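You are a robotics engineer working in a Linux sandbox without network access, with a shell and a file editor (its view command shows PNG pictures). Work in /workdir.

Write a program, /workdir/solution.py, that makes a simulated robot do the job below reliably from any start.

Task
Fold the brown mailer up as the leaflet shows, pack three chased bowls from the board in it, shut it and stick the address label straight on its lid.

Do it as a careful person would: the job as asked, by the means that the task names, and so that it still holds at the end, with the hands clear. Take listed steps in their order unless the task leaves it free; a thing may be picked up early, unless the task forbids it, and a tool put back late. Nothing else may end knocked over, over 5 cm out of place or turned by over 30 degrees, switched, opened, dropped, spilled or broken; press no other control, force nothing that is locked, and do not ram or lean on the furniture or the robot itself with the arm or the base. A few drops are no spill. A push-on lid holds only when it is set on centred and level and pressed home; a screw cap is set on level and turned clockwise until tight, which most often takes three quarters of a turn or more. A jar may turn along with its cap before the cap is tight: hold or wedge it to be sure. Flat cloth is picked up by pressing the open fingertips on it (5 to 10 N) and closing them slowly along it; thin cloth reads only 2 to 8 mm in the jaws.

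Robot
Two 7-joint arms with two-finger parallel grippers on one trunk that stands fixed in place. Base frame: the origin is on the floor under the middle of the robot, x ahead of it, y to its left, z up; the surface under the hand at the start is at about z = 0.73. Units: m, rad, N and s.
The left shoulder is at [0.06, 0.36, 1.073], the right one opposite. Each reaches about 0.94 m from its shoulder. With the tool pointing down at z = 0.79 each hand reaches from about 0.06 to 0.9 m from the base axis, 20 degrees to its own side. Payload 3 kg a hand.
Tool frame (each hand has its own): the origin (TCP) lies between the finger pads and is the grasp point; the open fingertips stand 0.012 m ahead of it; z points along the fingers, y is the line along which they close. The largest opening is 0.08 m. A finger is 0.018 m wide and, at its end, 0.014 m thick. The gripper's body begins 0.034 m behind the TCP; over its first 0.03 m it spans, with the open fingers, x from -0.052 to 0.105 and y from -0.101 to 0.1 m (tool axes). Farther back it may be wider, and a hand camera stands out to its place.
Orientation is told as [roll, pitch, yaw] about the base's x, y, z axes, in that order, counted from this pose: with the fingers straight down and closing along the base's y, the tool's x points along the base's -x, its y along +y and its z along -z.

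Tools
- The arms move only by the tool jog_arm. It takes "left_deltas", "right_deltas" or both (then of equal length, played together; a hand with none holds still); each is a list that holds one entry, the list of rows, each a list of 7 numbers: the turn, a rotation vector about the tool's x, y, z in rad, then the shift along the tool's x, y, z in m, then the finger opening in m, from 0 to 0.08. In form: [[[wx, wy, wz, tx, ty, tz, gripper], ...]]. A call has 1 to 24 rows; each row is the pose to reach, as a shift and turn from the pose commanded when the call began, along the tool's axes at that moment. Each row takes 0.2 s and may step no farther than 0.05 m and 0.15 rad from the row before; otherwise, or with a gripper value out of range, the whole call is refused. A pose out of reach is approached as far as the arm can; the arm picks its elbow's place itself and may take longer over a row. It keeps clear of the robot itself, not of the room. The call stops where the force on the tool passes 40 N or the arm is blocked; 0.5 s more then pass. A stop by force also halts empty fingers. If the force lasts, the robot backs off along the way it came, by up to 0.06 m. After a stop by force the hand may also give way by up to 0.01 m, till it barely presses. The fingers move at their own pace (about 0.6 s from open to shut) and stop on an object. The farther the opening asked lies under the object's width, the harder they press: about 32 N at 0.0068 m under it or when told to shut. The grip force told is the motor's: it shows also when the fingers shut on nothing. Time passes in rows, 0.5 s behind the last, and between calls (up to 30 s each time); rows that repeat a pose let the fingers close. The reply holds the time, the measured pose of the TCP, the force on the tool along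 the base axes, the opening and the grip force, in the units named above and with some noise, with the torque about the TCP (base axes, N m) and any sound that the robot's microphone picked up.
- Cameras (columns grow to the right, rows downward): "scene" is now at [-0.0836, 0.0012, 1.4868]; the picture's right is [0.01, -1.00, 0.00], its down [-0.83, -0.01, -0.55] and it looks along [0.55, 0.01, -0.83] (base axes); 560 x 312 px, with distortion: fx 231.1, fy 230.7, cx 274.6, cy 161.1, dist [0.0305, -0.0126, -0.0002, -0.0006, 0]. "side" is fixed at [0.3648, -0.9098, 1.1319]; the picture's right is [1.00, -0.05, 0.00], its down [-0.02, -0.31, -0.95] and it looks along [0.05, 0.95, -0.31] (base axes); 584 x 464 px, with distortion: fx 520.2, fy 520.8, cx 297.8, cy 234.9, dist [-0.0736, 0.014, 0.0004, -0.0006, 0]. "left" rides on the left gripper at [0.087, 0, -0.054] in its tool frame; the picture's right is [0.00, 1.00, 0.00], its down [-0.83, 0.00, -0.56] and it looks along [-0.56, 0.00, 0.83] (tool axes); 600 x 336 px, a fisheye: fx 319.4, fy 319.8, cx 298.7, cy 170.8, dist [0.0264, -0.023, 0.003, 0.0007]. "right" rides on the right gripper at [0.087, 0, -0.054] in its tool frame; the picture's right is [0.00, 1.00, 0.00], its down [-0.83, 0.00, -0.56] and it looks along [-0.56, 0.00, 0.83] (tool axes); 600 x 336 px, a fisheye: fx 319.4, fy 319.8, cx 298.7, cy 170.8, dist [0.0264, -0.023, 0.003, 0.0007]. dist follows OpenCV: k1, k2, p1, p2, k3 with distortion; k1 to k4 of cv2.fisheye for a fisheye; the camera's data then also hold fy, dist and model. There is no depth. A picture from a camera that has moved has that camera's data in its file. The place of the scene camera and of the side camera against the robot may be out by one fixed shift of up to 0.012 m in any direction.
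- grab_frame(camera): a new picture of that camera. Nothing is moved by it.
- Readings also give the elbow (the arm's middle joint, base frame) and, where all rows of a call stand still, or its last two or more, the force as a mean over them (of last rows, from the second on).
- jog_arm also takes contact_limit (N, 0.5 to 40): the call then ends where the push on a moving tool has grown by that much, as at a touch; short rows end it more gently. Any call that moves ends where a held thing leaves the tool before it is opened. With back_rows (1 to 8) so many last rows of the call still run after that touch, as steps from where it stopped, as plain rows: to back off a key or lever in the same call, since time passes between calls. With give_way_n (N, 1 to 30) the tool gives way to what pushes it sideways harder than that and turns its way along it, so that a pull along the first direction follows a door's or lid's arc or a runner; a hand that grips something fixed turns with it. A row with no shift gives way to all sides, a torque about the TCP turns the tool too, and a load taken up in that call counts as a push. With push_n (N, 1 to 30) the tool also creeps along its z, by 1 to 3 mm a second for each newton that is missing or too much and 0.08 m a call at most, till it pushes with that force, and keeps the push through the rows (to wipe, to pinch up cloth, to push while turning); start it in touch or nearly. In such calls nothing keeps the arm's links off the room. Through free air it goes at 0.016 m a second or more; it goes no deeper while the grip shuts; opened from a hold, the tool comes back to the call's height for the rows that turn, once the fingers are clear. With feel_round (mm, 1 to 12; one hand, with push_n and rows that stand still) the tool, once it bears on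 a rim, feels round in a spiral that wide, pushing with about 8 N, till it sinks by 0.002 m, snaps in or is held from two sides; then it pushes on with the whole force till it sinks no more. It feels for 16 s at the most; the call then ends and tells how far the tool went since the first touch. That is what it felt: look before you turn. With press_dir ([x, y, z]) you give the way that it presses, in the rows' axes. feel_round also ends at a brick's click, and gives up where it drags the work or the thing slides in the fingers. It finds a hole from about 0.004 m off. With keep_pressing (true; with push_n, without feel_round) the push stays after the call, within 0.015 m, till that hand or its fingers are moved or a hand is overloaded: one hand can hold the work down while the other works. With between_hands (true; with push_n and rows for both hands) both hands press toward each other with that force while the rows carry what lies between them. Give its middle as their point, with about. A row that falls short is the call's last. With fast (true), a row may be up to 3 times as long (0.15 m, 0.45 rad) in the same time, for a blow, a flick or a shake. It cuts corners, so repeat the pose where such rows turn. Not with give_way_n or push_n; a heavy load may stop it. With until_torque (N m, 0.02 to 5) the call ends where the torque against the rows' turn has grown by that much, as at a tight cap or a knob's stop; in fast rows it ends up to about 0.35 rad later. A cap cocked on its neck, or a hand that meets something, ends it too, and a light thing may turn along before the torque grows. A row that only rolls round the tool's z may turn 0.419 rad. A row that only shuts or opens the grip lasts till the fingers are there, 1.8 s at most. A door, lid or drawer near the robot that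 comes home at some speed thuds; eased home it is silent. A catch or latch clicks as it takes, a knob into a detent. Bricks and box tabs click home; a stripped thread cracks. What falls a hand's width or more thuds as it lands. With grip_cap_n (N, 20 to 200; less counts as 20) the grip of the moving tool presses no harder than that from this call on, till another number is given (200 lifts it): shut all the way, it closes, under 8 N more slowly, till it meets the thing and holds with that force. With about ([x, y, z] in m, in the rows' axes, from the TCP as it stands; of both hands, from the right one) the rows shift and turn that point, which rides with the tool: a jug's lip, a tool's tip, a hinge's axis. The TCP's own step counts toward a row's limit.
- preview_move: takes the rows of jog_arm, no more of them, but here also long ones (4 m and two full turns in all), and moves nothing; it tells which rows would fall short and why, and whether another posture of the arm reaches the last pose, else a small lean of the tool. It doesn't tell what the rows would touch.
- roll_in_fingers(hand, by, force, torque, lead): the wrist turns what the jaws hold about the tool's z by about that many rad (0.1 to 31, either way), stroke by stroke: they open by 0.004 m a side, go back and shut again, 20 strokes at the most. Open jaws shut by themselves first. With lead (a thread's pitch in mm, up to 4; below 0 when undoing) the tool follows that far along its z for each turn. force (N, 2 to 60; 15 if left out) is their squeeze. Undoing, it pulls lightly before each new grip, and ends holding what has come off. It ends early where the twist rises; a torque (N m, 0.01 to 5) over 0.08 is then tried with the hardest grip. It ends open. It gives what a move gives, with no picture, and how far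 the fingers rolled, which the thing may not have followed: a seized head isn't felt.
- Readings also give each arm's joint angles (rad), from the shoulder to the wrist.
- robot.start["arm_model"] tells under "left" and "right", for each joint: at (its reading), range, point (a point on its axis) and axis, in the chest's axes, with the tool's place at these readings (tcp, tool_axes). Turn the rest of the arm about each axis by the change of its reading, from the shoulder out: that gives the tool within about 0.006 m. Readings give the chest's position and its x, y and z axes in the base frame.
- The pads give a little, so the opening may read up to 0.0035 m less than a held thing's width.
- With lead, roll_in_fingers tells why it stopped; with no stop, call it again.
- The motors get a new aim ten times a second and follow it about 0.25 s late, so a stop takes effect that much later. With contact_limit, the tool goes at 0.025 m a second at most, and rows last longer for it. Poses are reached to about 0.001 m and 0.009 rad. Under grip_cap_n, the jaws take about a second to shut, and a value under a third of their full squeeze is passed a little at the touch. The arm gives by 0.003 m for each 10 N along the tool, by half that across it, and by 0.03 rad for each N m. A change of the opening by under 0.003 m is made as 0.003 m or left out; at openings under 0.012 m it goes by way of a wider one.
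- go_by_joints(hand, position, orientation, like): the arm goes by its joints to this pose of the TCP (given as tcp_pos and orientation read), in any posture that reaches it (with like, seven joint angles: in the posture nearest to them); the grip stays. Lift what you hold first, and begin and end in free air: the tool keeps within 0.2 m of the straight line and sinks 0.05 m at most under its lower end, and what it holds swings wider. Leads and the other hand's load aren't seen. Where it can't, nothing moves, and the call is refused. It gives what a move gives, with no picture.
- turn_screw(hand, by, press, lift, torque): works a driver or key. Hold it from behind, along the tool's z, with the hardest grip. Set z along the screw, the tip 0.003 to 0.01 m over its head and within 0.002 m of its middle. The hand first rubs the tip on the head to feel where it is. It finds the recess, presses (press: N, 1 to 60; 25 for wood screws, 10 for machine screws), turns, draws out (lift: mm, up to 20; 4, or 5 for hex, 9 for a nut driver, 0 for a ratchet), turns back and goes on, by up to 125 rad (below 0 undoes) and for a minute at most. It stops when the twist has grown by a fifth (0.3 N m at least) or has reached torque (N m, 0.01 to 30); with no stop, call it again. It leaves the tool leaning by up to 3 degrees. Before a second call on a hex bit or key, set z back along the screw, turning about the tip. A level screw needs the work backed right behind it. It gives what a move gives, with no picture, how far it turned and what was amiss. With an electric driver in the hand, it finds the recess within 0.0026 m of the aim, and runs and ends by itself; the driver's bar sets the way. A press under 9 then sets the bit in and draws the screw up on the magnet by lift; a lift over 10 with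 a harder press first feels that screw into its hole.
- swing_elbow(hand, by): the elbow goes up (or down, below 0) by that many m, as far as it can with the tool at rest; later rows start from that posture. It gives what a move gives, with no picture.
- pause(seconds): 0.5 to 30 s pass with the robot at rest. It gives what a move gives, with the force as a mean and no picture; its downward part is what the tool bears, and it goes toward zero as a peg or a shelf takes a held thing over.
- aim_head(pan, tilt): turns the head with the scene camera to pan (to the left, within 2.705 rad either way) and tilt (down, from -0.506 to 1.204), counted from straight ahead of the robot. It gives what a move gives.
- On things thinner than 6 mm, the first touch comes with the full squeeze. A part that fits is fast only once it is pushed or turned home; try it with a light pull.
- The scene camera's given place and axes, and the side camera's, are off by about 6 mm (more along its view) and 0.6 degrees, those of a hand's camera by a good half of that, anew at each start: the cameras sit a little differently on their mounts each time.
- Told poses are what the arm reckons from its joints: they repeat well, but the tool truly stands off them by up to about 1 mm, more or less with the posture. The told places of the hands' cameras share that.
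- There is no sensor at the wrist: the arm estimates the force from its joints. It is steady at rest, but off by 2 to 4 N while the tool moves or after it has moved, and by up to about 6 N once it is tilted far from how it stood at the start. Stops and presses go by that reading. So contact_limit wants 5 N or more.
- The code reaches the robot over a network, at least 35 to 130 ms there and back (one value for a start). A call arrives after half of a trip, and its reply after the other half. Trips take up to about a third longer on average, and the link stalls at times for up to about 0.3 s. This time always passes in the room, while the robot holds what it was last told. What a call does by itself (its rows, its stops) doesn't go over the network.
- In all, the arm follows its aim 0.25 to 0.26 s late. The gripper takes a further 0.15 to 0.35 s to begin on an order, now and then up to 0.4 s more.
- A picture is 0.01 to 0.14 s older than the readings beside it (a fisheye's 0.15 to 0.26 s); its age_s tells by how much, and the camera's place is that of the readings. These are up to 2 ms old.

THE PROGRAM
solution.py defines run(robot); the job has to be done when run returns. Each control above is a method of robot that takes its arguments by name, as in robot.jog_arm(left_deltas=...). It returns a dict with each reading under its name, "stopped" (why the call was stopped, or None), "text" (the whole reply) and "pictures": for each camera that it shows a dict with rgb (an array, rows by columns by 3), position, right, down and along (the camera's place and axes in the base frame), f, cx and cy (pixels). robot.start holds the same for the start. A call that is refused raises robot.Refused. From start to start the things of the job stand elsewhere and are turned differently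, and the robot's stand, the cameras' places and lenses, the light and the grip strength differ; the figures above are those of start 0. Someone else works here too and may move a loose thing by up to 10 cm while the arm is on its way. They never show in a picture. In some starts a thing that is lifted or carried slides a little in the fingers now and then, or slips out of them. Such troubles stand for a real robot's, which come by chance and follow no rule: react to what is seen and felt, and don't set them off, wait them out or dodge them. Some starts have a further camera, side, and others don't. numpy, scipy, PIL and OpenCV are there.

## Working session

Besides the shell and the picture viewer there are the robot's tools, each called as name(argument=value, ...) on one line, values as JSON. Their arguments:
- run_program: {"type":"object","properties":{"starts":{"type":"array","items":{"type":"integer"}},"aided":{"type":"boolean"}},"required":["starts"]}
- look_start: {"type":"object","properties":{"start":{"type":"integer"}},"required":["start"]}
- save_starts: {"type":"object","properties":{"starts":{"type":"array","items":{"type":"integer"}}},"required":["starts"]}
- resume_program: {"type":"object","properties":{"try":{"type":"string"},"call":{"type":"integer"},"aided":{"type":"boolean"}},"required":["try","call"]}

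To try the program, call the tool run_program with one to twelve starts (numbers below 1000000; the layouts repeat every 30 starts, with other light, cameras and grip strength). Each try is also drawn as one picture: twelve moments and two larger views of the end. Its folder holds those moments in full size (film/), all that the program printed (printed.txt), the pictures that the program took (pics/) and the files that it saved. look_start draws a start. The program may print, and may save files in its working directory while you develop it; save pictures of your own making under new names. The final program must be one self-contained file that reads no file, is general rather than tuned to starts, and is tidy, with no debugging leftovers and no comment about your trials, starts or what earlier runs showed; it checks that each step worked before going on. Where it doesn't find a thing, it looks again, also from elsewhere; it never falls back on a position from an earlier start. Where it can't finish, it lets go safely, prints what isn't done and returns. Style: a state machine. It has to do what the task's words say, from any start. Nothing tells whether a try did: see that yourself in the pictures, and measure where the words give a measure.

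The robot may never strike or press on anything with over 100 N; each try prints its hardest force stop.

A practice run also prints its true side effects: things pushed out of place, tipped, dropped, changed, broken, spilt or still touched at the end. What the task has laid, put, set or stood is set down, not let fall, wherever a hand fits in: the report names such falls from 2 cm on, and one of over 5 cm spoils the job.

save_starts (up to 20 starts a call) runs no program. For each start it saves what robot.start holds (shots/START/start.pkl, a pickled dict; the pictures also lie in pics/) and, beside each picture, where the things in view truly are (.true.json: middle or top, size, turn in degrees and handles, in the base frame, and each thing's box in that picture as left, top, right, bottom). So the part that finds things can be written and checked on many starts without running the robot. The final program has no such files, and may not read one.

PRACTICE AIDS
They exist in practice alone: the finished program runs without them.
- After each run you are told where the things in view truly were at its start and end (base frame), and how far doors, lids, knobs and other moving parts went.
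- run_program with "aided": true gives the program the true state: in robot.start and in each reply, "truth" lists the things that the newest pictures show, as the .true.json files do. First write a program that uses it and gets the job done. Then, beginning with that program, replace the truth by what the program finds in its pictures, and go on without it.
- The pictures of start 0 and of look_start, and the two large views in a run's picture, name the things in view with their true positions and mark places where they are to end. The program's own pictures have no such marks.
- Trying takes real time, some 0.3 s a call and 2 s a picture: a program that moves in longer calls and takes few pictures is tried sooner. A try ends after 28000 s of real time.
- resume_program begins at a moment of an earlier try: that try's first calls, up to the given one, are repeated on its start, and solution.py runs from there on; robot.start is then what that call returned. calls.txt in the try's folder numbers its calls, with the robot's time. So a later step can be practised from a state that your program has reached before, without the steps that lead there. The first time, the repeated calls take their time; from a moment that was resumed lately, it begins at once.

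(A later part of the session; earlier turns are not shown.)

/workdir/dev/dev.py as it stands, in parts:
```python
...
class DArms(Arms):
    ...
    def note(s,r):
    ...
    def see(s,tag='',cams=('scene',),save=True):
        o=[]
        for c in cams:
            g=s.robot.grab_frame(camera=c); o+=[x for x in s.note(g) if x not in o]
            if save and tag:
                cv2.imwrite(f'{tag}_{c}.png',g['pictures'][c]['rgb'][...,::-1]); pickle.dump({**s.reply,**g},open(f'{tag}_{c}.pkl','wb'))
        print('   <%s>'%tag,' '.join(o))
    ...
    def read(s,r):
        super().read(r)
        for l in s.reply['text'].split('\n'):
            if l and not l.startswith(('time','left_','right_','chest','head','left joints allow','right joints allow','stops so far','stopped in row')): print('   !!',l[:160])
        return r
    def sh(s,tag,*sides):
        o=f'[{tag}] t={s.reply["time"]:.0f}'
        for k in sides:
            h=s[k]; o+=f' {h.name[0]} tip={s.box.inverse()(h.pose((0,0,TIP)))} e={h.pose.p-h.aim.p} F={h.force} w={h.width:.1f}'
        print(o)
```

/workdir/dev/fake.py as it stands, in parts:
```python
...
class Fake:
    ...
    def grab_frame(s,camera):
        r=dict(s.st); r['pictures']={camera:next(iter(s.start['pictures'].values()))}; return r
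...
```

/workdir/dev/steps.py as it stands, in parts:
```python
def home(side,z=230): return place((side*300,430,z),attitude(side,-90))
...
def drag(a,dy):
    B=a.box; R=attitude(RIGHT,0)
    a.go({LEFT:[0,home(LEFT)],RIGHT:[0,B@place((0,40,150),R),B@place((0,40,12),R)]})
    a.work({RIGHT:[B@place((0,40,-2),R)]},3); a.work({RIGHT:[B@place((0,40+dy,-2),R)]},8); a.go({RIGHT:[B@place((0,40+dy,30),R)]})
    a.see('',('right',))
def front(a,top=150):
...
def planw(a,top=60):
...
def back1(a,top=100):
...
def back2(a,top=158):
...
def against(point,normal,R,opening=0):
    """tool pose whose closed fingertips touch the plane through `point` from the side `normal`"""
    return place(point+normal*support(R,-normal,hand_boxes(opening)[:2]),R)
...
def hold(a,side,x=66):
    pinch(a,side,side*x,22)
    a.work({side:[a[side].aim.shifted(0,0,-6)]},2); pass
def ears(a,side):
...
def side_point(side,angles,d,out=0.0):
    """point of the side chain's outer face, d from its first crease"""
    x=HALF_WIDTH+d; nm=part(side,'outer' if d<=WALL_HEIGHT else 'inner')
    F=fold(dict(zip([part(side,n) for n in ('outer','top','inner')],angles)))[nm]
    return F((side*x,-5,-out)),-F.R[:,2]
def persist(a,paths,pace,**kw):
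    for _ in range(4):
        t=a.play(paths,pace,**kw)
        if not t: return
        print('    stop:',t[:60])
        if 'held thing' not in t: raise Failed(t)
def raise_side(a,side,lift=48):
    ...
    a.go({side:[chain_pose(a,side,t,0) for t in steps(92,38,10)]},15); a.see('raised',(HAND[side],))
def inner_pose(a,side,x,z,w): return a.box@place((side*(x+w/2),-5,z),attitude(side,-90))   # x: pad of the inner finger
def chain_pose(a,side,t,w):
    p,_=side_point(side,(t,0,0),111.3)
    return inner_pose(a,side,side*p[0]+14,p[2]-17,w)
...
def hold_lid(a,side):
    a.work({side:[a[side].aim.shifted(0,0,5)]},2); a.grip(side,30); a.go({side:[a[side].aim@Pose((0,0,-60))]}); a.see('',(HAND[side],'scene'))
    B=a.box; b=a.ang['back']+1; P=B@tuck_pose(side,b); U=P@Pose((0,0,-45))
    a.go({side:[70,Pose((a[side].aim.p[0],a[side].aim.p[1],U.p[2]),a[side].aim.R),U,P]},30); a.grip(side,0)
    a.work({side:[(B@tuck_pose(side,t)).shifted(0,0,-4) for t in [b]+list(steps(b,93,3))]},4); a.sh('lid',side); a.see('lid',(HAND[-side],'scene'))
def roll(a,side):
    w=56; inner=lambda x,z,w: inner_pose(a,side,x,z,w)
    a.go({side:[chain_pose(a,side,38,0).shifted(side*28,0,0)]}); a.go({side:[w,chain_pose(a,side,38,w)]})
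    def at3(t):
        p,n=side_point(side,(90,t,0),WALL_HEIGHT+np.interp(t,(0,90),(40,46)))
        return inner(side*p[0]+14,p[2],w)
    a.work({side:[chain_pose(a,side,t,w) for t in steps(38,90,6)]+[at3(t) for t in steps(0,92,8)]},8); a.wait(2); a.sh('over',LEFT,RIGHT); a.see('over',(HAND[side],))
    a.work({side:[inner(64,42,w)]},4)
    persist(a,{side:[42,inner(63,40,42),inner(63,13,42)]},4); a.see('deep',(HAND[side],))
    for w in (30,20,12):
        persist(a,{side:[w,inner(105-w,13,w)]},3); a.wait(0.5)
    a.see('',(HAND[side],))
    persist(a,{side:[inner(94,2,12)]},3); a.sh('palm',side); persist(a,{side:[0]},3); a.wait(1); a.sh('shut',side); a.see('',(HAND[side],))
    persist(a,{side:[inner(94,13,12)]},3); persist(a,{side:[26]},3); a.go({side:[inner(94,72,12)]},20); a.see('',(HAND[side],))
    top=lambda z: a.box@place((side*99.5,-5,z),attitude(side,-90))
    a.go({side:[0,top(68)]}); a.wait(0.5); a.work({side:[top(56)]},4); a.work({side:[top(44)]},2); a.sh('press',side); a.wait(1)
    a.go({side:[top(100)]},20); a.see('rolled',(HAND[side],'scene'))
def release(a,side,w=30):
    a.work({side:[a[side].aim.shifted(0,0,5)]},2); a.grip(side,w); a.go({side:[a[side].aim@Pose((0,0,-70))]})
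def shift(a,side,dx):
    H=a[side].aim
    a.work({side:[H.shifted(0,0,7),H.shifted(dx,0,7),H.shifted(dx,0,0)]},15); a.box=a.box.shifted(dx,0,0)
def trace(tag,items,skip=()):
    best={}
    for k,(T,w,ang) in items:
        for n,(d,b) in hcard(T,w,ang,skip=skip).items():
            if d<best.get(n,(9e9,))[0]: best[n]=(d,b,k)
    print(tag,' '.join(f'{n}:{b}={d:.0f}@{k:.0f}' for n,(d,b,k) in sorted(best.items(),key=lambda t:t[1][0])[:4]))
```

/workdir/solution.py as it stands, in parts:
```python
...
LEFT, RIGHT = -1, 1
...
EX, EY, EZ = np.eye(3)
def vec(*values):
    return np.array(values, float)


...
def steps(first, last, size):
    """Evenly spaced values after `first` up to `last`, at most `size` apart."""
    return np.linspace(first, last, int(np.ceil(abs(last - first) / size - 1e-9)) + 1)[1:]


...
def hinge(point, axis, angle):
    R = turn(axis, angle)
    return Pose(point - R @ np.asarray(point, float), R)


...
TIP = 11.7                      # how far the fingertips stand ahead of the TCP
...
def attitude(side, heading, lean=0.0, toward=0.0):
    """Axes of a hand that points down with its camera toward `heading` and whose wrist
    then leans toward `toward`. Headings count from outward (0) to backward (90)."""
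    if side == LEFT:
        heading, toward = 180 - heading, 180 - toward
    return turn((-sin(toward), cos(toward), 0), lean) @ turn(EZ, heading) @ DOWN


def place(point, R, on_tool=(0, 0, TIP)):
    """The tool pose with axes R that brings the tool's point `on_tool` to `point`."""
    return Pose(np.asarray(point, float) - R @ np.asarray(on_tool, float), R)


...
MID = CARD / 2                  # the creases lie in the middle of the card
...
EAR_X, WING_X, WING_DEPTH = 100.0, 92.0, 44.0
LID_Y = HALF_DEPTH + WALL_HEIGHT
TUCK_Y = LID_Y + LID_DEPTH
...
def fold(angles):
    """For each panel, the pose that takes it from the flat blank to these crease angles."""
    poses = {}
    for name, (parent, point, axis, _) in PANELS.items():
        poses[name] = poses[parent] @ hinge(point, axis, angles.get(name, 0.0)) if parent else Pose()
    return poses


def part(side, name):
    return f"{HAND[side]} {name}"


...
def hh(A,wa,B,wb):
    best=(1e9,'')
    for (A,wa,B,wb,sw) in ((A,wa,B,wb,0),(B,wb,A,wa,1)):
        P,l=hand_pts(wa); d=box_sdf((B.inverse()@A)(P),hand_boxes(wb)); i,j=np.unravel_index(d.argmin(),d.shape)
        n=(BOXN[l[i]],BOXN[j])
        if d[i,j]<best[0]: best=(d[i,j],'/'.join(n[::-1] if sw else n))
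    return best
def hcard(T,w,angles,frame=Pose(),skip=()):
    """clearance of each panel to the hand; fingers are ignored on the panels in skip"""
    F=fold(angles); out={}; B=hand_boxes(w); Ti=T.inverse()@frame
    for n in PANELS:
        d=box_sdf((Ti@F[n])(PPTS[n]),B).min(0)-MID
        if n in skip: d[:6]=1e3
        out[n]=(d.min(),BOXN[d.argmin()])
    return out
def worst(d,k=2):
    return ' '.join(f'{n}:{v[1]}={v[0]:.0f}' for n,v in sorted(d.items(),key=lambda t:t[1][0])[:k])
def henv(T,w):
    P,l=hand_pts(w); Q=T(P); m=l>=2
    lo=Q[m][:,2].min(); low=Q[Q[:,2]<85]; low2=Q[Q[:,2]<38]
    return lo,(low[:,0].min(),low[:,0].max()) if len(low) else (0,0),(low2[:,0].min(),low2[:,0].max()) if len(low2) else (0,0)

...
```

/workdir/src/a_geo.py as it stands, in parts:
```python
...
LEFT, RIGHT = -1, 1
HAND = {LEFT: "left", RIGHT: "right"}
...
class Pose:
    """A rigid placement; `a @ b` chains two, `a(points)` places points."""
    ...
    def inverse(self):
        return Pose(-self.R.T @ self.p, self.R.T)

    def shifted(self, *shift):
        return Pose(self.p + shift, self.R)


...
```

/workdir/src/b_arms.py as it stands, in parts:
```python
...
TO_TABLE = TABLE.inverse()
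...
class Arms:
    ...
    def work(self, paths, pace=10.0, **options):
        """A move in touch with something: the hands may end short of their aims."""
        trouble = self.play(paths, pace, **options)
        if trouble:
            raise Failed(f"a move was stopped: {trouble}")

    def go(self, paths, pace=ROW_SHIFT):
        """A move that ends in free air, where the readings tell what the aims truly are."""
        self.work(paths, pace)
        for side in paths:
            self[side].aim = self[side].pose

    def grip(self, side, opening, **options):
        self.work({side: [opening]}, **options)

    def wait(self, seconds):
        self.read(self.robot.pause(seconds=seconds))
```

```bash
cd /workdir; cat > dev/t1.py <<'E'
side=RIGHT; S=vec(side,1,1)
for back in (80,91):
    base={'front':91,'back':back,'right back ear':76,'right front ear':82}
    def A(t): return {**base,'right outer':t}
    def att(t): return attitude(side,-180,np.interp(t,(20,40,60),(22,30,36)),np.interp(t,(30,60),(0,-35)))
    def y(t): return np.interp(t,(25,55),(0,-15))
    def at1(t):
        p,n=side_point(side,(t,0,0),111.3)
        return place(p+vec(0,y(t),-20),att(t))
    def at2(t):
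        p,n=side_point(side,(t,0,0),96)
        return against(p+vec(0,y(t),0),n,att(t))
    sk=('right inner','right outer','right top')
    trace('at1',[(t,(at1(t),0,A(t))) for t in steps(20,50,3)],sk)
    trace('at2',[(t,(at2(t),0,A(t))) for t in steps(50,92,2)],sk)
    for t in (25,35,44,50): print(t,worst(hcard(at1(t),0,A(t)),1),henv(at1(t),0))
    for t in (50,56,70,92): print(t,worst(hcard(at2(t),0,A(t)),1),henv(at2(t),0), at2(t)((0,0,TIP)))
E
dev/mk steps.py t1.py; python3 solution.py
```

```text
at1 right inner:body=19@50 right wing:body=51@50 right back ear:tip=63@50 right front ear:tip=64@50
at2 right inner:body=19@60 right wing:body=32@92 right front ear:tip=38@92 lid:body=44@92
25 right inner:fin=-2 (np.float64(42.42771203670452), (np.float64(196.48407497100678), np.float64(285.03399498342253)), (np.float64(196.48407497100678), np.float64(217.13761746440812)))
35 right inner:fin=-1 (np.float64(57.27739898304576), (np.float64(187.1088864381215), np.float64(273.95022072453435)), (0, 0))
44 right inner:fin=0 (np.float64(68.20046227009199), (np.float64(175.9568083901072), np.float64(259.1837758571636)), (0, 0))
50 right inner:tip=0 (np.float64(72.11839221240427), (np.float64(167.29408201323375), np.float64(245.61164643557154)), (0, 0))
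50 right inner:tip=1 (np.float64(71.79049581972865), (np.float64(167.71735101812348), np.float64(246.03491544046128)), (0, 0)) [176.3 -17.5  65.5]
56 right inner:tip=0 (np.float64(72.17781741997095), (np.float64(158.64303657617276), np.float64(234.85609926378004)), (0, 0)) [167.5 -20.   73.9]
70 right inner:tip=0 (np.float64(80.97442663591214), (np.float64(144.91634956522856), np.float64(177.29279846001737)), (0, 0)) [146.2 -20.   88. ]
92 right inner:tip=1 (np.float64(90.76594261747117), (0, 0), (0, 0)) [110.5 -20.   97.8]
at1 right inner:body=19@50 right wing:cam=40@23 lid:cam=54@23 right front ear:tip=64@50
at2 right wing:body=18@92 right inner:body=19@60 lid:body=31@92 tuck:body=34@92
25 right inner:fin=-2 (np.float64(42.42771203670452), (np.float64(196.48407497100678), np.float64(285.03399498342253)), (np.float64(196.48407497100678), np.float64(217.13761746440812)))
35 right inner:fin=-1 (np.float64(57.27739898304576), (np.float64(187.1088864381215), np.float64(273.95022072453435)), (0, 0))
44 right inner:fin=0 (np.float64(68.20046227009199), (np.float64(175.9568083901072), np.float64(259.1837758571636)), (0, 0))
50 right inner:tip=0 (np.float64(72.11839221240427), (np.float64(167.29408201323375), np.float64(245.61164643557154)), (0, 0))
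50 right inner:tip=1 (np.float64(71.79049581972865), (np.float64(167.71735101812348), np.float64(246.03491544046128)), (0, 0)) [176.3 -17.5  65.5]
56 right inner:tip=0 (np.float64(72.17781741997095), (np.float64(158.64303657617276), np.float64(234.85609926378004)), (0, 0)) [167.5 -20.   73.9]
70 right inner:tip=0 (np.float64(80.97442663591214), (np.float64(144.91634956522856), np.float64(177.29279846001737)), (0, 0)) [146.2 -20.   88. ]
92 right inner:tip=1 (np.float64(90.76594261747117), (0, 0), (0, 0)) [110.5 -20.   97.8]
```

```bash
cd /workdir; tail -1 runs/035_start19/calls.txt; python3 - <<'E'
s=open('dev/steps.py').read()
i=s.index("    def at1(t):\n        p,n=side_point(side,(t,0,0),111.3)"); j=s.index("def inner_pose")
s=s[:i]+'''    att=lambda t: attitude(side,-180,np.interp(t,(20,40,60),(22,30,36)),np.interp(t,(30,60),(0,-35)))
    y=lambda t: np.interp(t,(25,55),(0,-15))
    def at1(t):
        p,n=side_point(side,(t,0,0),111.3)
        return B@place(p+vec(0,y(t),-20),att(t))
    a.work({-side:[H],side:[at1(20)]},4); a.sh('down',LEFT,RIGHT)
    def at2(t):
        p,n=side_point(side,(t,0,0),96)
        return B@against(p+vec(0,y(t),0),n,att(t))
    a.work({side:[at1(t) for t in steps(20,50,6)]+[at2(t) for t in steps(50,92,6)]},10); a.wait(2)
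    a.go({side:[at2(t) for t in steps(92,50,10)]+[at1(38),at1(38).shifted(side*22,0,50)]},20); a.see('raised',(HAND[side],))
'''+s[j:]
s=s.replace("a.go({side:[chain_pose(a,side,38,0).shifted(side*28,0,0)]}); a.go({side:[w,chain_pose(a,side,38,w)]})","c=chain_pose(a,side,38,w); a.go({side:[w,c.shifted(0,0,50),c]})")
s+='''
def bowls_truth(a,r):
    return [TO_TABLE(1000*np.array(t['centre'])) for t in r['truth'] if t['name']=='chased bowl']
def pack(a,bowls):
    R=attitude(LEFT,-90)
    for p,(x,y),push in zip(bowls,[(34,-2),(-34,-2),(0,-16)],[(50,24),(-50,24),None]):
        at=lambda z: place((p[0],p[1],z),R); to=lambda x,y,z: a.box@place((x,y,z),R)
        a.go({LEFT:[80,at(110),at(60)]}); a.see('bowl',('left',)); a.go({LEFT:[at(21)]},20); a.grip(LEFT,0); a.sh('grip',LEFT)
        y0=a.box((0,y,0))[1]
        a.work({LEFT:[at(82),place((p[0],y0,82),R),to(x,y,82),to(x,y,22)]},35); a.work({LEFT:[to(x,y,13)]},3); a.sh('set',LEFT)
        a.grip(LEFT,62); a.go({LEFT:[to(x,y,45)]},20)
        if push:
            a.go({LEFT:[24,to(x,y,46),to(x,y-40,45),to(x,y-40,14)]},15); a.work({LEFT:[to(x,y-30,14),to(push[0],push[1]-33,14)]},6); a.sh('pushed',LEFT); a.go({LEFT:[to(push[0],push[1]-40,14)]},6)
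        a.go({LEFT:[to(x,-20,110)]}); g=a.robot.grab_frame(camera='scene'); a.see('packed',('left',)); print([a.box.inverse()(b) for b in bowls_truth(a,g)])
'''
open('dev/steps.py','w').write(s)
E
cat > dev/e16.py <<'E'
PRESET={"front":90,"back":90}
def run(robot):
    a=DArms(robot)
    a.see('',('left','scene'))
    R=attitude(RIGHT,-90); B=a.box
    a.go({RIGHT:[40,B@place((100,-20,110),R),B@place((100,-20,30),R)]}); a.grip(RIGHT,0); a.sh('wall',RIGHT)
    N=Pose((0,515,0)); a.work({RIGHT:[N@place((100,-20,31),R)]},15); a.grip(RIGHT,40); a.go({RIGHT:[N@place((100,-20,110),R),home(RIGHT)]})
    a.see('',('scene',))
    pack(a,[TO_TABLE(vec(*p)) for p in [(529,318,751),(619,350,751),(709,381,751)]])
E
dev/mk steps.py e16.py
```

```text
219 373.5 s grab_frame
```

```bash
cd /workdir; grep grab runs/035_start19/calls.txt | tail -22 | awk '{printf "%s:%s ",$1,$2}'; python3 - <<'E'
s=open('dev/e16.py').read()
s=s.replace("    a.see('',('left','scene'))\n","    a[LEFT].opening=0; a[RIGHT].opening=0; a.see('',('right','scene')); a[LEFT].aim=a[LEFT].aim.shifted(0,0,-5)\n    raise_side(a,RIGHT,36); roll(a,RIGHT); release(a,LEFT); a.go({LEFT:[home(LEFT)]}); a.see('',('right','scene'))\n")
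open('dev/e16.py','w').write(s)
E
dev/mk steps.py e16.py
```

```text
140:254.6 142:256.1 143:256.2 144:256.3 145:256.4 150:262.7 151:262.8 157:271.8 158:271.9 164:289.3 170:304.8 179:324.8 185:337.0 188:341.1 196:349.7 200:354.0 204:358.4 211:366.9 212:367.1 217:373.2 218:373.4 219:373.5 
```

resume_program(try="035_start19", call=170, aided=true)

```text
start 19: the program ran to its end; ended at 433 s after 92 calls; force stops 0; side effects: none; picture: runs/036_start19/film.png
truly, at the start (base frame, m): brown mailer middle [0.546, 0.001, 0.731], turned -90.0 degrees; chased bowl middle [0.619, 0.35, 0.751], turned -71.0 degrees; brown mailer inside top [0.55, 0.001, 0.733], turned -90.0 degrees; chased bowl middle [0.529, 0.318, 0.751], turned -71.0 degrees; chased bowl middle [0.709, 0.381, 0.751], turned -71.0 degrees; address label middle [0.528, -0.323, 0.805], turned -92.0 degrees; brown mailer right front ear middle [0.462, -0.125, 0.731], turned to -0.0 degrees (shut 90.0, open 0.0); brown mailer front wall middle [0.461, 0.001, 0.731], turned to 0.0 degrees (shut 90.0, open 0.0); brown mailer right outer wall middle [0.546, -0.129, 0.731], turned to -0.0 degrees (shut 90.0, open 0.0); brown mailer right wall top middle [0.546, -0.159, 0.731], turned to 0.0 degrees (shut 90.0, open 0.0); brown mailer right inner wall middle [0.546, -0.188, 0.731], turned to 0.0 degrees (shut 90.0, open 0.0); brown mailer right back ear middle [0.631, -0.125, 0.731], turned to 0.0 degrees (shut 90.0, open 0.0); brown mailer back wall middle [0.632, 0.001, 0.731], turned to -0.0 degrees (shut 90.0, open 0.0); brown mailer left front ear middle [0.462, 0.127, 0.731], turned to -0.0 degrees (shut 90.0, open 0.0); brown mailer left outer wall middle [0.546,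 0.131, 0.731], turned to -0.0 degrees (shut 90.0, open 0.0); board middle [0.619, 0.35, 0.735], turned -71.0 degrees
truly, at the end (base frame, m): brown mailer middle [0.526, 0.006, 0.731], turned -94.0 degrees; chased bowl middle [0.544, -0.04, 0.744], turned -69.0 degrees; brown mailer inside top [0.53, 0.005, 0.733], turned -94.0 degrees; chased bowl middle [0.553, 0.051, 0.744], turned -83.0 degrees; chased bowl middle [0.509, 0.008, 0.744], turned -75.0 degrees; address label middle [0.528, -0.323, 0.805], turned -92.0 degrees; brown mailer lid middle [0.585, 0.001, 0.842], turned to 0.3 degrees (shut 90.0, open 0.0); brown mailer front wall middle [0.467, 0.01, 0.758], turned to 90.5 degrees (shut 90.0, open 0.0); brown mailer tuck flap middle [0.585, 0.001, 0.922], turned to 0.1 degrees (shut 90.0, open 0.0); brown mailer left wall top middle [0.534, 0.106, 0.785], turned to 90.0 degrees (shut 90.0, open 0.0); brown mailer back wall middle [0.585, 0.001, 0.758], turned to 89.6 degrees (shut 90.0, open 0.0); brown mailer right wall top middle [0.519, -0.094, 0.785], turned to 90.4 degrees (shut 90.0, open 0.0); brown mailer left inner wall middle [0.533, 0.102, 0.758], turned to 89.2 degrees (shut 90.0, open 0.0); brown mailer right inner wall middle [0.519, -0.09, 0.758], turned to 88.8 degrees (shut 90.0, open 0.0); brown mailer left lid wing middle [0.594, 0.112, 0.844], turned to -0.0 degrees (shut 90.0, open 0.0); brown mailer right lid wing middle [0.577, -0.11, 0.844], turned to -1.2 degrees (shut 90.0, open 0.0)
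truly, parts that move: brown mailer right front ear turns from 90 (shut) to 0 (open) degrees: -0 at the start, -34.2 to 144.3 on the way, 89.5 at the end; brown mailer front wall turns from 90 (shut) to 0 (open) degrees: 0 at the start, 0 to 91.1 on the way, 90.5 at the end; brown mailer right outer wall turns from 90 (shut) to 0 (open) degrees: -0 at the start, -0 to 90.5 on the way, 89.5 at the end; brown mailer right wall top turns from 90 (shut) to 0 (open) degrees: 0 at the start, 0 to 99.1 on the way, 90.4 at the end; brown mailer right inner wall turns from 90 (shut) to 0 (open) degrees: 0 at the start, 0 to 106.9 on the way, 88.8 at the end; brown mailer right back ear turns from 90 (shut) to 0 (open) degrees: 0 at the start, -10 to 133.9 on the way, 89.5 at the end; brown mailer back wall turns from 90 (shut) to 0 (open) degrees: -0 at the start, -0 to 90.9 on the way, 89.6 at the end; brown mailer left front ear turns from 90 (shut) to 0 (open) degrees: -0 at the start, -0 to 89.5 on the way, 89.5 at the end
 4.6] w=55.7
   <over> M=-103,512,1,y1,t0 RWT=81 RIW=10 ROW=90 RFE=90 RBE=90 LIW=89 LWT=90 LOW=90 FW=91 RLW=-1
   <deep> M=-103,512,1,y1,t0 RIW=41 ROW=90 RWT=99 RFE=90 RBE=90 LIW=89 LWT=90 LOW=90 FW=91 LBE=90
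   <> M=-103,512,1,y1,t0 RIW=102 ROW=90 RWT=71 RFE=90 RBE=90 LIW=89 LWT=90 LOW=90 FW=91 LBE=90
[palm] t=350 r tip=[98.7 -3.4 11.9] e=[-1.2  1.5  9.9] F=[ 3.3 -5.3 21.5] w=13.5
[shut] t=353 r tip=[100.8  -3.5  11.5] e=[0.8 1.5 9.5] F=[ 6.1 -5.5 22.1] w=9.2
   <> M=-103,512,1,y1,t0 ROW=90 RIW=107 RFE=90 RWT=73 RBE=90 LIW=89 LWT=90 LOW=90 FW=91 LBE=90
   <> M=-102,511,1,y1,t0 RWT=78 RIW=101 ROW=90 RFE=90 LIW=89 RBE=90 LWT=90 LOW=90 FW=91 RLW=-1
   !! heard: click, click
[press] t=362 r tip=[98.1 -4.7 55.7] e=[-1.4  0.3 11.7] F=[ 4.4 -6.2 25.7] w=0.0
   <rolled> M=-102,511,2,y1,t0 RWT=92 LIW=89 RLW=-1 LOW=90 LWT=90 FW=91 RIW=88 ROW=90 RFE=90 RBE=90
   <> M=-102,511,1,y1,t0 RWT=92 RLW=-1 RIW=88 ROW=90 RFE=90 RBE=90 FW=90 BW=89
[wall] t=374 r tip=[100.2 -20.5  30.7] e=[ 0.3 -0.5 -0.7] F=[1.8 1.6 1.9] w=9.5
   <> M=-1,515,1,y0,t0 RLW=-1 LWT=90 RWT=90 RFE=90 LOW=90 ROW=90 LIW=89
   <bowl> M=-1,515,1,y0,t0 LWT=90 LOW=90 LIW=89 RLW=-1 RWT=90 RFE=90 ROW=90
[grip] t=385 l tip=[-317.2   14.    20.7] e=[-0.1  0.  -0.1] F=[-0.1 -1.7  0. ] w=52.1
[set] t=390 l tip=[34.  -0.7 13.9] e=[0.  1.3 0.9] F=[-2.3 -0.8  4. ] w=52.1
[pushed] t=396 l tip=[50.  -9.2 13.8] e=[ 0.  -0.2 -0.2] F=[-1.  -2.   0.8] w=24.1
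   <packed> M=0,518,1,y0,t0 RWT=90 FW=90 RIW=89 RLW=-1 RFE=90 ROW=90 BW=89 RBE=90
[array([44., 22., 14.]), array([-350.,  101.,   21.]), array([-381.,  191.,   21.])]
   <bowl> M=-5,525,1,y-4,t0 LOW=90 LWT=90 LIW=89 RLW=-1 RWT=90 RFE=90 ROW=90
[grip] t=404 l tip=[-349.9   69.6   21.4] e=[0.1 0.  0.1] F=[-1.4 -0.3  0.6] w=52.1
[set] t=409 l tip=[-34.3  -1.   14.5] e=[-0.2  1.   1.5] F=[-0.6 -0.4  0.8] w=52.1
[pushed] t=415 l tip=[-50.2  -8.5  13.5] e=[-0.1  0.5 -0.5] F=[-1.2 -0.6 -0.1] w=24.1
   <packed> M=-5,526,1,y-4,t0 LID=-1 LWT=90 FW=90 LIW=89 LOW=90 BW=89 RWT=90 RIW=89
[array([43.6, 21.1, 14. ]), array([-47.8,  23.7,  14. ]), array([-387.8,  156.3,   21. ])]
   <bowl> M=-6,526,1,y-4,t0 RLW=-1 RWT=90 RFE=90 ROW=90 RIW=89 RBE=90 LOW=90
[grip] t=423 l tip=[-386.5  155.6   20.5] e=[ 0.5 -0.7  0.2] F=[-1.7 -0.1  0.5] w=52.1
[set] t=429 l tip=[ -0.7 -17.   13.3] e=[-0.8 -0.9  0.3] F=[-0.4 -0.7  1.9] w=52.1
   <packed> M=-6,526,1,y-4,t0 FW=90 LWT=90 BW=90 RWT=90 LIW=89 RIW=89 RLW=-1
[array([44.6, 21.2, 14. ]), array([-46.8,  23.8,  14. ]), array([ -0.8, -17.1,  14. ])]
```

```bash
cd /workdir; tail -1 runs/036_start19/calls.txt; cat >> dev/steps.py <<'E'
BOXED={'front':90,'back':90,**{part(s,n):90 for s in HAND for n in ('front ear','back ear','outer','top','inner')}}
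def wall_pose(side,z=32): return place((side*99.8,-25,z),attitude(side,-90))
def hold_wall(a,side):
    B=a.box; a.go({side:[40,B@wall_pose(side,110),B@wall_pose(side)]}); a.grip(side,0); a.work({side:[B@wall_pose(side,28)]},2)
def tuck_grip(side,t):
    return fold({**BOXED,'tuck':t})['tuck']@hinge(vec(0,TUCK_Y,MID),-EX,90)@Pose((side*40,TUCK_Y,MID+30),attitude(side,0))
def tuck_push(side,t,w=30):
    F=fold({**BOXED,'tuck':t})['tuck']
    u=np.interp(t,(85,95,125),(40,26,33)); back=np.interp(t,(85,95),(14,0))
    return place(F((side*40,TUCK_Y+u,0))+vec(0,back+w/2,0),attitude(side,0))
def tuck(a,side,top=62):
    B=a.box; P=B@tuck_grip(side,0)
    a.go({side:[40,P.shifted(0,0,60),P]}); a.grip(side,0)
    a.work({side:[B@tuck_grip(side,t) for t in steps(0,top,4)]}); a.sh('tk',side); a.wait(3); a.see('',('scene',))
    a.work({side:[B@tuck_grip(side,t) for t in steps(top,top/2,6)]}); persist(a,{side:[30]},3); a.go({side:[B@tuck_grip(side,top/2)@Pose((0,0,-45))]}); a.see('',('scene',))
    s=B@tuck_push(side,18)
    a.go({side:[s.shifted(0,0,35),s]})
    a.work({side:[B@tuck_push(side,t) for t in steps(18,70,6)]},6); a.see('',('scene',))
    a.work({side:[B@tuck_push(side,t) for t in steps(70,135,6)]},6); a.sh('tk135',side); a.see('',('scene',))
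    N=B@place((side*40,57,137),attitude(side,0))
    persist(a,{side:[0,N]},2); a.wait(1); a.sh('nut',side); a.see('nut',('scene',)); a.wait(5)
    persist(a,{side:[40,N.shifted(0,-12,0),N.shifted(0,-14,12)]},3); a.go({side:[N.shifted(0,-14,90)]}); a.see('tuck',('scene',))
def wing_pose(side,t,h=42,u=33):
    nm=part(side,'wing'); F=fold({**BOXED,nm:t})[nm]
    R=attitude(side,-180,62,np.interp(t,(0,90,150),(10,0,-22)))
    return against(F((side*(WING_X+u),LID_Y+h,0)),-F.R[:,2],R)
def wing(a,side,top=152):
    B=a.box; s=B@wing_pose(side,-12); S=lambda *v: B.R@(vec(side,1,1)*v)
    a.go({side:[0,s.shifted(*S(70,-20,110)),s.shifted(*S(40,0,20)),s]})
    a.work({side:[B@wing_pose(side,t) for t in steps(-12,40,8)]},8); a.see('',('scene',))
    a.work({side:[B@wing_pose(side,t) for t in steps(40,top,8)]},8); a.sh('wing',side); a.see('wing',('scene',)); a.wait(6)
    a.work({side:[B@wing_pose(side,t) for t in steps(top,80,12)]},12); a.go({side:[(B@wing_pose(side,80)).shifted(*S(50,-20,30))]}); a.see('',('scene',))
E
cat > dev/t1.py <<'E'
side=RIGHT
trace('wing',[(t,(wing_pose(side,t),0,{**BOXED,'tuck':103,'right wing':t})) for t in steps(-12,156,4)],('right wing',))
for t in (-12,0,60,120,152): print(t,worst(hcard(wing_pose(side,t),0,{**BOXED,'tuck':103,'right wing':t}),2),henv(wing_pose(side,t),0)[0],hh(wing_pose(side,t),0,wall_pose(-side),10))
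side=LEFT
trace('tg',[(t,(tuck_grip(side,t),3,{**BOXED,'tuck':t})) for t in steps(0,62,4)],('tuck',))
trace('tp',[(t,(tuck_push(side,t),30,{**BOXED,'tuck':t})) for t in steps(18,135,4)],('tuck',))
print(hh(tuck_grip(side,62),0,wall_pose(-side),10),hh(tuck_push(side,135),30,wall_pose(-side),10), tuck_grip(side,0).p, tuck_grip(side,60).p)
E
dev/mk steps.py t1.py; python3 solution.py
```

```text
262 432.7 s grab_frame
wing right wing:body=9@156 lid:body=9@156 right outer:body=16@152 right top:body=16@156
-12 right wing:fin=0 lid:tip=26 71.42488867983252 (np.float64(134.62535036586019), 'tip/body2')
0 right wing:tip=0 lid:tip=29 71.42488867983255 (np.float64(134.59180731985893), 'tip/body2')
60 right wing:tip=1 lid:tip=22 72.43677532290148 (np.float64(114.92498034715591), 'tip/body2')
120 right wing:tip=1 lid:tip=18 71.32848540135002 (np.float64(78.07392675018605), 'tip/body2')
152 right wing:tip=1 lid:body=11 68.04444039634954 (np.float64(63.06157001573028), 'tip/body2')
tg tuck:body=15@12 lid:tip=17@46 left wing:tip=47@62 front:body=55@62
tp lid:tip=0@116 tuck:body=22@135 left wing:cam=39@135 right wing:block=85@135
(np.float64(16.16237996084655), 'body2/body2') (np.float64(34.83947204418638), 'tip/body2') [-40.   59.  199.1] [-40.   33.  184.1]
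```

```bash
cd /workdir; cat > dev/e16.py <<'E'
PRESET={"front":90,"back":90}
def run(robot):
    a=DArms(robot); a[LEFT].opening=62; a[RIGHT].opening=40
    a.see('',('left','scene'))
    a.go({LEFT:[a.box@place((-60,-60,260),attitude(LEFT,-45))]})
    hold_wall(a,RIGHT); tuck(a,LEFT)
    a.go({LEFT:[a.box@place((-200,0,260),attitude(LEFT,-90))]})
    wing(a,LEFT)
E
dev/mk steps.py e16.py
```

```text
(no output)
```

resume_program(try="036_start19", call=262, aided=true)

```text
start 19: the program crashed; ended at 467 s after 26 calls; force stops 7, the hardest at 118 N; side effects: parcel right side is still touched; parcel right inner is still touched; parcel flap is still touched; parcel bowl1 was dropped, not set down; chased bowl was let fall 5 cm into its place; picture: runs/037_start19/film.png
truly, at the start (base frame, m): brown mailer middle [0.546, 0.001, 0.731], turned -90.0 degrees; chased bowl middle [0.619, 0.35, 0.751], turned -71.0 degrees; brown mailer inside top [0.55, 0.001, 0.733], turned -90.0 degrees; chased bowl middle [0.529, 0.318, 0.751], turned -71.0 degrees; chased bowl middle [0.709, 0.381, 0.751], turned -71.0 degrees; address label middle [0.528, -0.323, 0.805], turned -92.0 degrees; brown mailer right front ear middle [0.462, -0.125, 0.731], turned to -0.0 degrees (shut 90.0, open 0.0); brown mailer front wall middle [0.461, 0.001, 0.731], turned to 0.0 degrees (shut 90.0, open 0.0); brown mailer right outer wall middle [0.546, -0.129, 0.731], turned to -0.0 degrees (shut 90.0, open 0.0); brown mailer right wall top middle [0.546, -0.159, 0.731], turned to 0.0 degrees (shut 90.0, open 0.0); brown mailer right inner wall middle [0.546, -0.188, 0.731], turned to 0.0 degrees (shut 90.0, open 0.0); brown mailer right back ear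 middle [0.631, -0.125, 0.731], turned to 0.0 degrees (shut 90.0, open 0.0); brown mailer back wall middle [0.632, 0.001, 0.731], turned to -0.0 degrees (shut 90.0, open 0.0); brown mailer left front ear middle [0.462, 0.127, 0.731], turned to -0.0 degrees (shut 90.0, open 0.0); brown mailer left outer wall middle [0.546, 0.131, 0.731], turned to -0.0 degrees (shut 90.0, open 0.0); board middle [0.619, 0.35, 0.735], turned -71.0 degrees
truly, at the end (base frame, m): brown mailer middle [0.527, 0.005, 0.745], turned -90.0 degrees; chased bowl middle [0.506, 0.174, 0.741], turned -74.0 degrees; brown mailer inside top [0.531, 0.005, 0.748], turned -90.0 degrees; chased bowl middle [0.619, 0.35, 0.751], turned -71.0 degrees; chased bowl middle [0.709, 0.381, 0.751], turned -71.0 degrees; address label middle [0.528, -0.323, 0.805], turned -92.0 degrees; brown mailer right front ear middle [0.489, -0.095, 0.762], turned to 89.5 degrees (shut 90.0, open 0.0); brown mailer right wall top middle [0.515, -0.096, 0.797], turned to 91.7 degrees (shut 90.0, open 0.0); brown mailer right inner wall middle [0.521, -0.092, 0.771], turned to 88.8 degrees (shut 90.0, open 0.0); brown mailer right outer wall middle [0.521, -0.099, 0.771], turned to 89.5 degrees (shut 90.0, open 0.0); brown mailer right back ear middle [0.554, -0.096, 0.779], turned to 89.5 degrees (shut 90.0, open 0.0); brown mailer tuck flap middle [0.547, 0.004, 0.912], turned to 120.6 degrees (shut 90.0, open 0.0); brown mailer front wall middle [0.464, 0.005, 0.757], turned to 90.4 degrees (shut 90.0, open 0.0); brown mailer lid middle [0.57, 0.004, 0.868], turned to -5.5 degrees (shut 90.0, open 0.0); brown mailer right lid wing middle [0.57, -0.107, 0.87], turned to -1.2 degrees (shut 90.0, open 0.0); brown mailer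 left lid wing middle [0.571, 0.115, 0.87], turned to 0.0 degrees (shut 90.0, open 0.0)
truly, parts that move: brown mailer right front ear turns from 90 (shut) to 0 (open) degrees: -0 at the start, -0 to 90 on the way, 89.5 at the end; brown mailer front wall turns from 90 (shut) to 0 (open) degrees: 0 at the start, 0 to 91.1 on the way, 90.4 at the end; brown mailer right outer wall turns from 90 (shut) to 0 (open) degrees: -0 at the start, -0 to 90.5 on the way, 89.5 at the end; brown mailer right wall top turns from 90 (shut) to 0 (open) degrees: 0 at the start, 0 to 99.1 on the way, 91.7 at the end; brown mailer right inner wall turns from 90 (shut) to 0 (open) degrees: 0 at the start, 0 to 106.9 on the way, 88.8 at the end; brown mailer right back ear turns from 90 (shut) to 0 (open) degrees: 0 at the start, 0 to 90.1 on the way, 89.5 at the end; brown mailer back wall turns from 90 (shut) to 0 (open) degrees: -0 at the start, -0 to 90.8 on the way, 89.7 at the end; brown mailer left front ear turns from 90 (shut) to 0 (open) degrees: -0 at the start, -0 to -0 on the way, -0 at the end
   <> M=-1,515,1,y0,t0 RLW=-1 RWT=90 RFE=90 ROW=90 RIW=89 RBE=90
[tk] t=439 l tip=[-40.5  43.  178.5] e=[-0.6  0.2  0.8] F=[-5.  -1.8  6. ] w=2.8
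   <> M=-2,517,1,y0,t0 RFE=90 RWT=90 RIW=90 ROW=90 TF=60 RBE=90 LID=2 FW=90 RLW=-1
   <> M=-2,516,2,y0,t0 RFE=90 RWT=90 RIW=90 ROW=90 RBE=90 TF=30 FW=90 RLW=-1 BW=90 LID=1
   <> M=-2,516,1,y0,t0 RFE=90 RWT=90 RIW=90 ROW=90 TF=41 RBE=90 LID=7 RLW=-1 FW=90
[tk135] t=454 l tip=[-39.1  48.  148.7] e=[-0.1 -0.5  1.9] F=[-2.2 -2.7  5.6] w=29.9
   <> M=-2,516,2,y0,t0 RFE=90 RWT=91 RIW=90 ROW=90 TF=134 RBE=90 LID=1 FW=90 RLW=-1
[nut] t=457 l tip=[-39.1  56.9 147.5] e=[-0.1  1.  10.5] F=[-6.  -5.3 24.2] w=4.8
   <nut> M=-2,516,2,y0,t0 RFE=90 RWT=91 RIW=90 ROW=90 TF=172 RBE=90 LID=4 FW=90 RLW=-1
Traceback (most recent call last):
  File "solution.py", line 620, in run
    hold_wall(a,RIGHT); tuck(a,LEFT)
                        ~~~~^^^^^^^^
  File "solution.py", line 604, in tuck
    persist(a,{side:[40,N.shifted(0,-12,0),N.shifted(0,-14,12)]},3); a.go({side:[N.shifted(0,-14,90)]}); a.see('tuck',('scene',))
                                                                     ~~~~^^^^^^^^^^^^^^^^^^^^^^^^^^^^^^
  File "solution.py", line 282, in go
    self.work(paths, pace)
    ~~~~~~~~~^^^^^^^^^^^^^
  File "solution.py", line 278, in work
    raise Failed(f"a move was stopped: {trouble}")
<run_path>.Failed: a move was stopped: stopped in row 2 (left hand): the held thing left the tool; the commanded pose is now the measured one
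```

```bash
cd /workdir; python3 - <<'E'
s=open('dev/steps.py').read()
s=s.replace("N=B@place((side*40,57,137),attitude(side,0))","N=B@place((side*40,57,146),attitude(side,0))")
s=s.replace("persist(a,{side:[40,N.shifted(0,-12,0),N.shifted(0,-14,12)]},3); a.go({side:[N.shifted(0,-14,90)]})","persist(a,{side:[80,N.shifted(0,-12,0)]},3); a.go({side:[N.shifted(0,-14,80)]},20)")
s=s.replace("a.go({LEFT:[to(x,-20,110)]}); g=","a.go({LEFT:[to(x,-20,110),to(-230,-20,110)]}); g=")
open('dev/steps.py','w').write(s)
E
cat > dev/e15.py <<'E'
PRESET={"front":90,"back":22}
def run(robot):
    a=DArms(robot); bowls=sorted(bowls_truth(a,robot.start),key=lambda p:p[1])
    drag(a,-48); front(a,165); planw(a); back1(a); back2(a); a.ang['back']=86
    a.go({LEFT:[0,a.box@place((-220,0,160),attitude(LEFT,-150))],RIGHT:[a.box@place((90,-60,260),attitude(RIGHT,0))]}); a.see('',('right','scene'))
    hold(a,RIGHT); ears(a,LEFT); raise_side(a,LEFT); a.ang['back']=81; hold_lid(a,RIGHT); roll(a,LEFT)
    release(a,RIGHT); a.ang['back']=90
    a.go({RIGHT:[0,a.box@place((220,0,260),attitude(RIGHT,-90))],LEFT:[a.box@place((-120,-60,150),attitude(LEFT,0))]}); a.see('',('left','scene'))
    hold(a,LEFT); shift(a,LEFT,-100); a.go({RIGHT:[a.box@place((220,0,160),attitude(RIGHT,-150))]}); a.see('',('right','scene'))
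    ears(a,RIGHT); raise_side(a,RIGHT,36); roll(a,RIGHT)
    release(a,LEFT); a.go({LEFT:[home(LEFT)]}); a.see('',('right','scene'))
    R=attitude(RIGHT,-90); B=a.box
    a.go({RIGHT:[40,B@place((100,-20,110),R),B@place((100,-20,30),R)]}); a.grip(RIGHT,0)
    N=Pose((0,515,0)); a.work({RIGHT:[N@place((100,-20,31),R)]},15); a.grip(RIGHT,40); a.go({RIGHT:[N@place((100,-20,110),R),home(RIGHT)]})
    a.see('',('scene',)); pack(a,bowls)
    a.go({LEFT:[a.box@place((-160,-60,260),attitude(LEFT,-45))]})
    hold_wall(a,RIGHT); tuck(a,LEFT)
    a.go({LEFT:[a.box@place((-200,0,260),attitude(LEFT,-90))]})
    wing(a,LEFT)
    a.go({LEFT:[a.box@place((-200,-25,200),attitude(LEFT,-90))]}); release(a,RIGHT,40); a.go({RIGHT:[a.box@place((230,-25,180),attitude(RIGHT,-90))]}); a.see('',('left','scene'))
E
dev/mk steps.py e15.py
```

```text
(no output)
```

run_program(starts=[19], aided=true)

```text
start 19: the program crashed; ended at 406 s after 223 calls; force stops 0; side effects: none; picture: runs/038_start19/film.png
truly, at the start (base frame, m): brown mailer middle [0.546, 0.001, 0.731], turned -90.0 degrees; chased bowl middle [0.619, 0.35, 0.751], turned -71.0 degrees; brown mailer inside top [0.55, 0.001, 0.733], turned -90.0 degrees; chased bowl middle [0.529, 0.318, 0.751], turned -71.0 degrees; chased bowl middle [0.709, 0.381, 0.751], turned -71.0 degrees; address label middle [0.528, -0.323, 0.805], turned -92.0 degrees; brown mailer right front ear middle [0.462, -0.125, 0.731], turned to -0.0 degrees (shut 90.0, open 0.0); brown mailer front wall middle [0.461, 0.001, 0.731], turned to 0.0 degrees (shut 90.0, open 0.0); brown mailer right outer wall middle [0.546, -0.129, 0.731], turned to -0.0 degrees (shut 90.0, open 0.0); brown mailer right wall top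 middle [0.546, -0.159, 0.731], turned to 0.0 degrees (shut 90.0, open 0.0); brown mailer right inner wall middle [0.546, -0.188, 0.731], turned to 0.0 degrees (shut 90.0, open 0.0); brown mailer right back ear middle [0.631, -0.125, 0.731], turned to 0.0 degrees (shut 90.0, open 0.0); brown mailer back wall middle [0.632, 0.001, 0.731], turned to -0.0 degrees (shut 90.0, open 0.0); brown mailer left front ear middle [0.462, 0.127, 0.731], turned to -0.0 degrees (shut 90.0, open 0.0); brown mailer left outer wall middle [0.546, 0.131, 0.731], turned to -0.0 degrees (shut 90.0, open 0.0); board middle [0.619, 0.35, 0.735], turned -71.0 degrees
truly, at the end (base frame, m): brown mailer middle [0.517, 0.0, 0.731], turned -90.0 degrees; chased bowl middle [0.54, -0.042, 0.744], turned -69.0 degrees; brown mailer inside top [0.521, 0.0, 0.733], turned -90.0 degrees; chased bowl middle [0.542, 0.049, 0.744], turned -80.0 degrees; chased bowl middle [0.502, 0.33, 0.751], turned -75.0 degrees; address label middle [0.528, -0.323, 0.805], turned -92.0 degrees; board middle [0.619, 0.35, 0.735], turned -71.0 degrees; brown mailer left wall top middle [0.517, 0.1, 0.784], turned to 91.1 degrees (shut 90.0, open 0.0); brown mailer left lid wing middle [0.577, 0.112, 0.844], turned to 0.0 degrees (shut 90.0, open 0.0); brown mailer left outer wall middle [0.517, 0.104, 0.758], turned to 89.5 degrees (shut 90.0, open 0.0); brown mailer left front ear middle [0.484, 0.1, 0.757], turned to 89.5 degrees (shut 90.0, open 0.0); brown mailer left inner wall middle [0.517, 0.096, 0.758], turned to 88.1 degrees (shut 90.0, open 0.0); brown mailer left back ear middle [0.55, 0.1, 0.757], turned to 89.5 degrees (shut 90.0, open 0.0); label feeder middle [0.571, -0.325, 0.767], turned -92.0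 degrees; brown mailer right lid wing middle [0.578, -0.111, 0.844], turned to -1.2 degrees (shut 90.0, open 0.0); brown mailer lid middle [0.577, 0.0, 0.842], turned to 0.5 degrees (shut 90.0, open 0.0)
truly, parts that move: brown mailer right front ear turns from 90 (shut) to 0 (open) degrees: -0 at the start, -63.5 to 144.2 on the way, 89.5 at the end; brown mailer front wall turns from 90 (shut) to 0 (open) degrees: 0 at the start, 0 to 156.2 on the way, 90.4 at the end; brown mailer right outer wall turns from 90 (shut) to 0 (open) degrees: -0 at the start, -0 to 90.5 on the way, 89.5 at the end; brown mailer right wall top turns from 90 (shut) to 0 (open) degrees: 0 at the start, 0 to 99.2 on the way, 91.8 at the end; brown mailer right inner wall turns from 90 (shut) to 0 (open) degrees: 0 at the start, 0 to 106.9 on the way, 87.4 at the end; brown mailer right back ear turns from 90 (shut) to 0 (open) degrees: 0 at the start, -31.5 to 136.4 on the way, 89.5 at the end; brown mailer back wall turns from 90 (shut) to 0 (open) degrees: -0 at the start, -0 to 149.2 on the way, 89.4 at the end; brown mailer left front ear turns from 90 (shut) to 0 (open) degrees: -0 at the start, -60.7 to 143.9 on the way, 89.5 at the end
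0 RIW=106 RFE=90 RWT=75 RBE=90 LFE=90 LIW=88 FW=91 LOW=90 LWT=91
   <> M=-105,508,2,y1,t0 RWT=78 LFE=90 RIW=101 ROW=90 RFE=90 LIW=88 FW=91 RBE=90 LOW=90 LWT=91
   !! heard: click, click
[press] t=341 r tip=[97.7 -4.6 55.6] e=[-1.8  0.3 11.6] F=[ 7.4 -5.9 27.4] w=0.0
   <rolled> M=-104,508,2,y1,t0 LFE=90 RWT=93 LIW=88 RLW=-1 FW=91 LOW=90 LWT=91 RIW=86 ROW=90 RFE=90
   <> M=-105,507,1,y1,t0 RWT=93 RLW=-1 RIW=86 ROW=90 RFE=90 RBE=90 LID=1 FW=90 TF=0 BW=89
   <> M=-1,514,1,y0,t0 RLW=-1 LWT=91 RWT=92 RFE=90 LFE=90 ROW=90 LOW=90
   <bowl> M=-1,514,1,y0,t0 LWT=91 LOW=90 LBE=90 LIW=88 LFE=90 RLW=-1 RWT=92
[grip] t=363 l tip=[-317.1   14.3   20.2] e=[-0.4  0.2 -0.3] F=[-0.5  0.   0.9] w=52.0
[set] t=368 l tip=[33.5 -2.9 13.5] e=[-0.5 -0.9  0.5] F=[-0.6  1.   1.4] w=51.5
[pushed] t=374 l tip=[49.8 -9.1 13.8] e=[-0.2 -0.1 -0.2] F=[-2.3 -1.1  1. ] w=23.5
   <packed> M=1,516,1,y0,t0 LWT=91 LOW=90 LFE=90 LIW=88 LBE=90 LID=0 FW=90
[array([42., 23., 14.]), array([-351.,  103.,   21.]), array([-382.,  193.,   21.])]
   <bowl> M=1,516,1,y0,t0 LBE=90 RLW=-1 LOW=90 LWT=91 LIW=88 RWT=92 LFE=90
[grip] t=383 l tip=[-350.9  103.2   21.5] e=[-0.3 -0.1  0.2] F=[-0.4 -1.1  3. ] w=51.7
[set] t=388 l tip=[-33.4  -2.   14.4] e=[0.5 0.  1.4] F=[-1.9 -0.7  5. ] w=51.7
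[pushed] t=395 l tip=[-50.1  -8.2  14.6] e=[-0.1  0.8  0.6] F=[-0.4 -1.3  0.2] w=23.7
   <packed> M=0,517,1,y0,t0 LWT=91 LOW=90 LFE=90 LIW=88 LBE=90 LID=0 FW=90
[array([42., 23., 14.]), array([-49.,  25.,  14.]), array([-381.,  192.,   21.])]
   <bowl> M=0,517,1,y0,t0 RLW=-1 RWT=92 RFE=90 ROW=90 RIW=87 RBE=90 LBE=90
[grip] t=403 l tip=[-379.9  191.6   19.9] e=[0. 0. 0.] F=[-1.1 -0.8  0.4] w=52.0
Traceback (most recent call last):
  File "solution.py", line 629, in run
    a.see('',('scene',)); pack(a,bowls)
                          ~~~~^^^^^^^^^
  File "solution.py", line 578, in pack
    a.work({LEFT:[at(82),place((p[0],y0,82),R),to(x,y,82),to(x,y,22)]},35); a.work({LEFT:[to(x,y,13)]},3); a.sh('set',LEFT)
    ~~~~~~^^^^^^^^^^^^^^^^^^^^^^^^^^^^^^^^^^^^^^^^^^^^^^^^^^^^^^^^^^^^^^^^
  File "solution.py", line 278, in work
    raise Failed(f"a move was stopped: {trouble}")
<run_path>.Failed: a move was stopped: stopped in row 12 (left hand): the held thing left the tool; the commanded pose is now the measured one
```

```bash
cd /workdir; tail -1 runs/038_start19/calls.txt; python3 - <<'E'
s=open('dev/steps.py').read()
s=s.replace("def pack(a,bowls):","def pack(a,bowls,first=0):").replace("[(34,-2),(-34,-2),(0,-16)],[(50,24),(-50,24),None]):","[(34,-2),(-34,-2),(0,-16)][first:],[(50,24),(-50,24),None][first:]):")
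open('dev/steps.py','w').write(s)
E
cat > dev/e16.py <<'E'
PRESET={"front":90,"back":90}
def run(robot):
    a=DArms(robot); a[LEFT].opening=62; a[RIGHT].opening=40
    a.go({LEFT:[80,a[LEFT].aim.shifted(0,0,40)]}); a.wait(1)
    g=a.robot.grab_frame(camera='scene'); a.note(g); bs=[b for b in bowls_truth(a,g) if b[0]<-150] or [TO_TABLE(vec(502,330,751))]
    pack(a,bs,2)
    a.go({LEFT:[a.box@place((-200,-60,260),attitude(LEFT,-45))]})
    hold_wall(a,RIGHT); tuck(a,LEFT)
    a.go({LEFT:[a.box@place((-200,0,260),attitude(LEFT,-90))]})
    wing(a,LEFT)
    a.go({LEFT:[a.box@place((-200,-25,200),attitude(LEFT,-90))]}); release(a,RIGHT,40); a.go({RIGHT:[a.box@place((230,-25,180),attitude(RIGHT,-90))]}); a.see('',('left','scene'))
E
dev/mk steps.py e16.py
```

```text
223 406.1 s jog_arm
```

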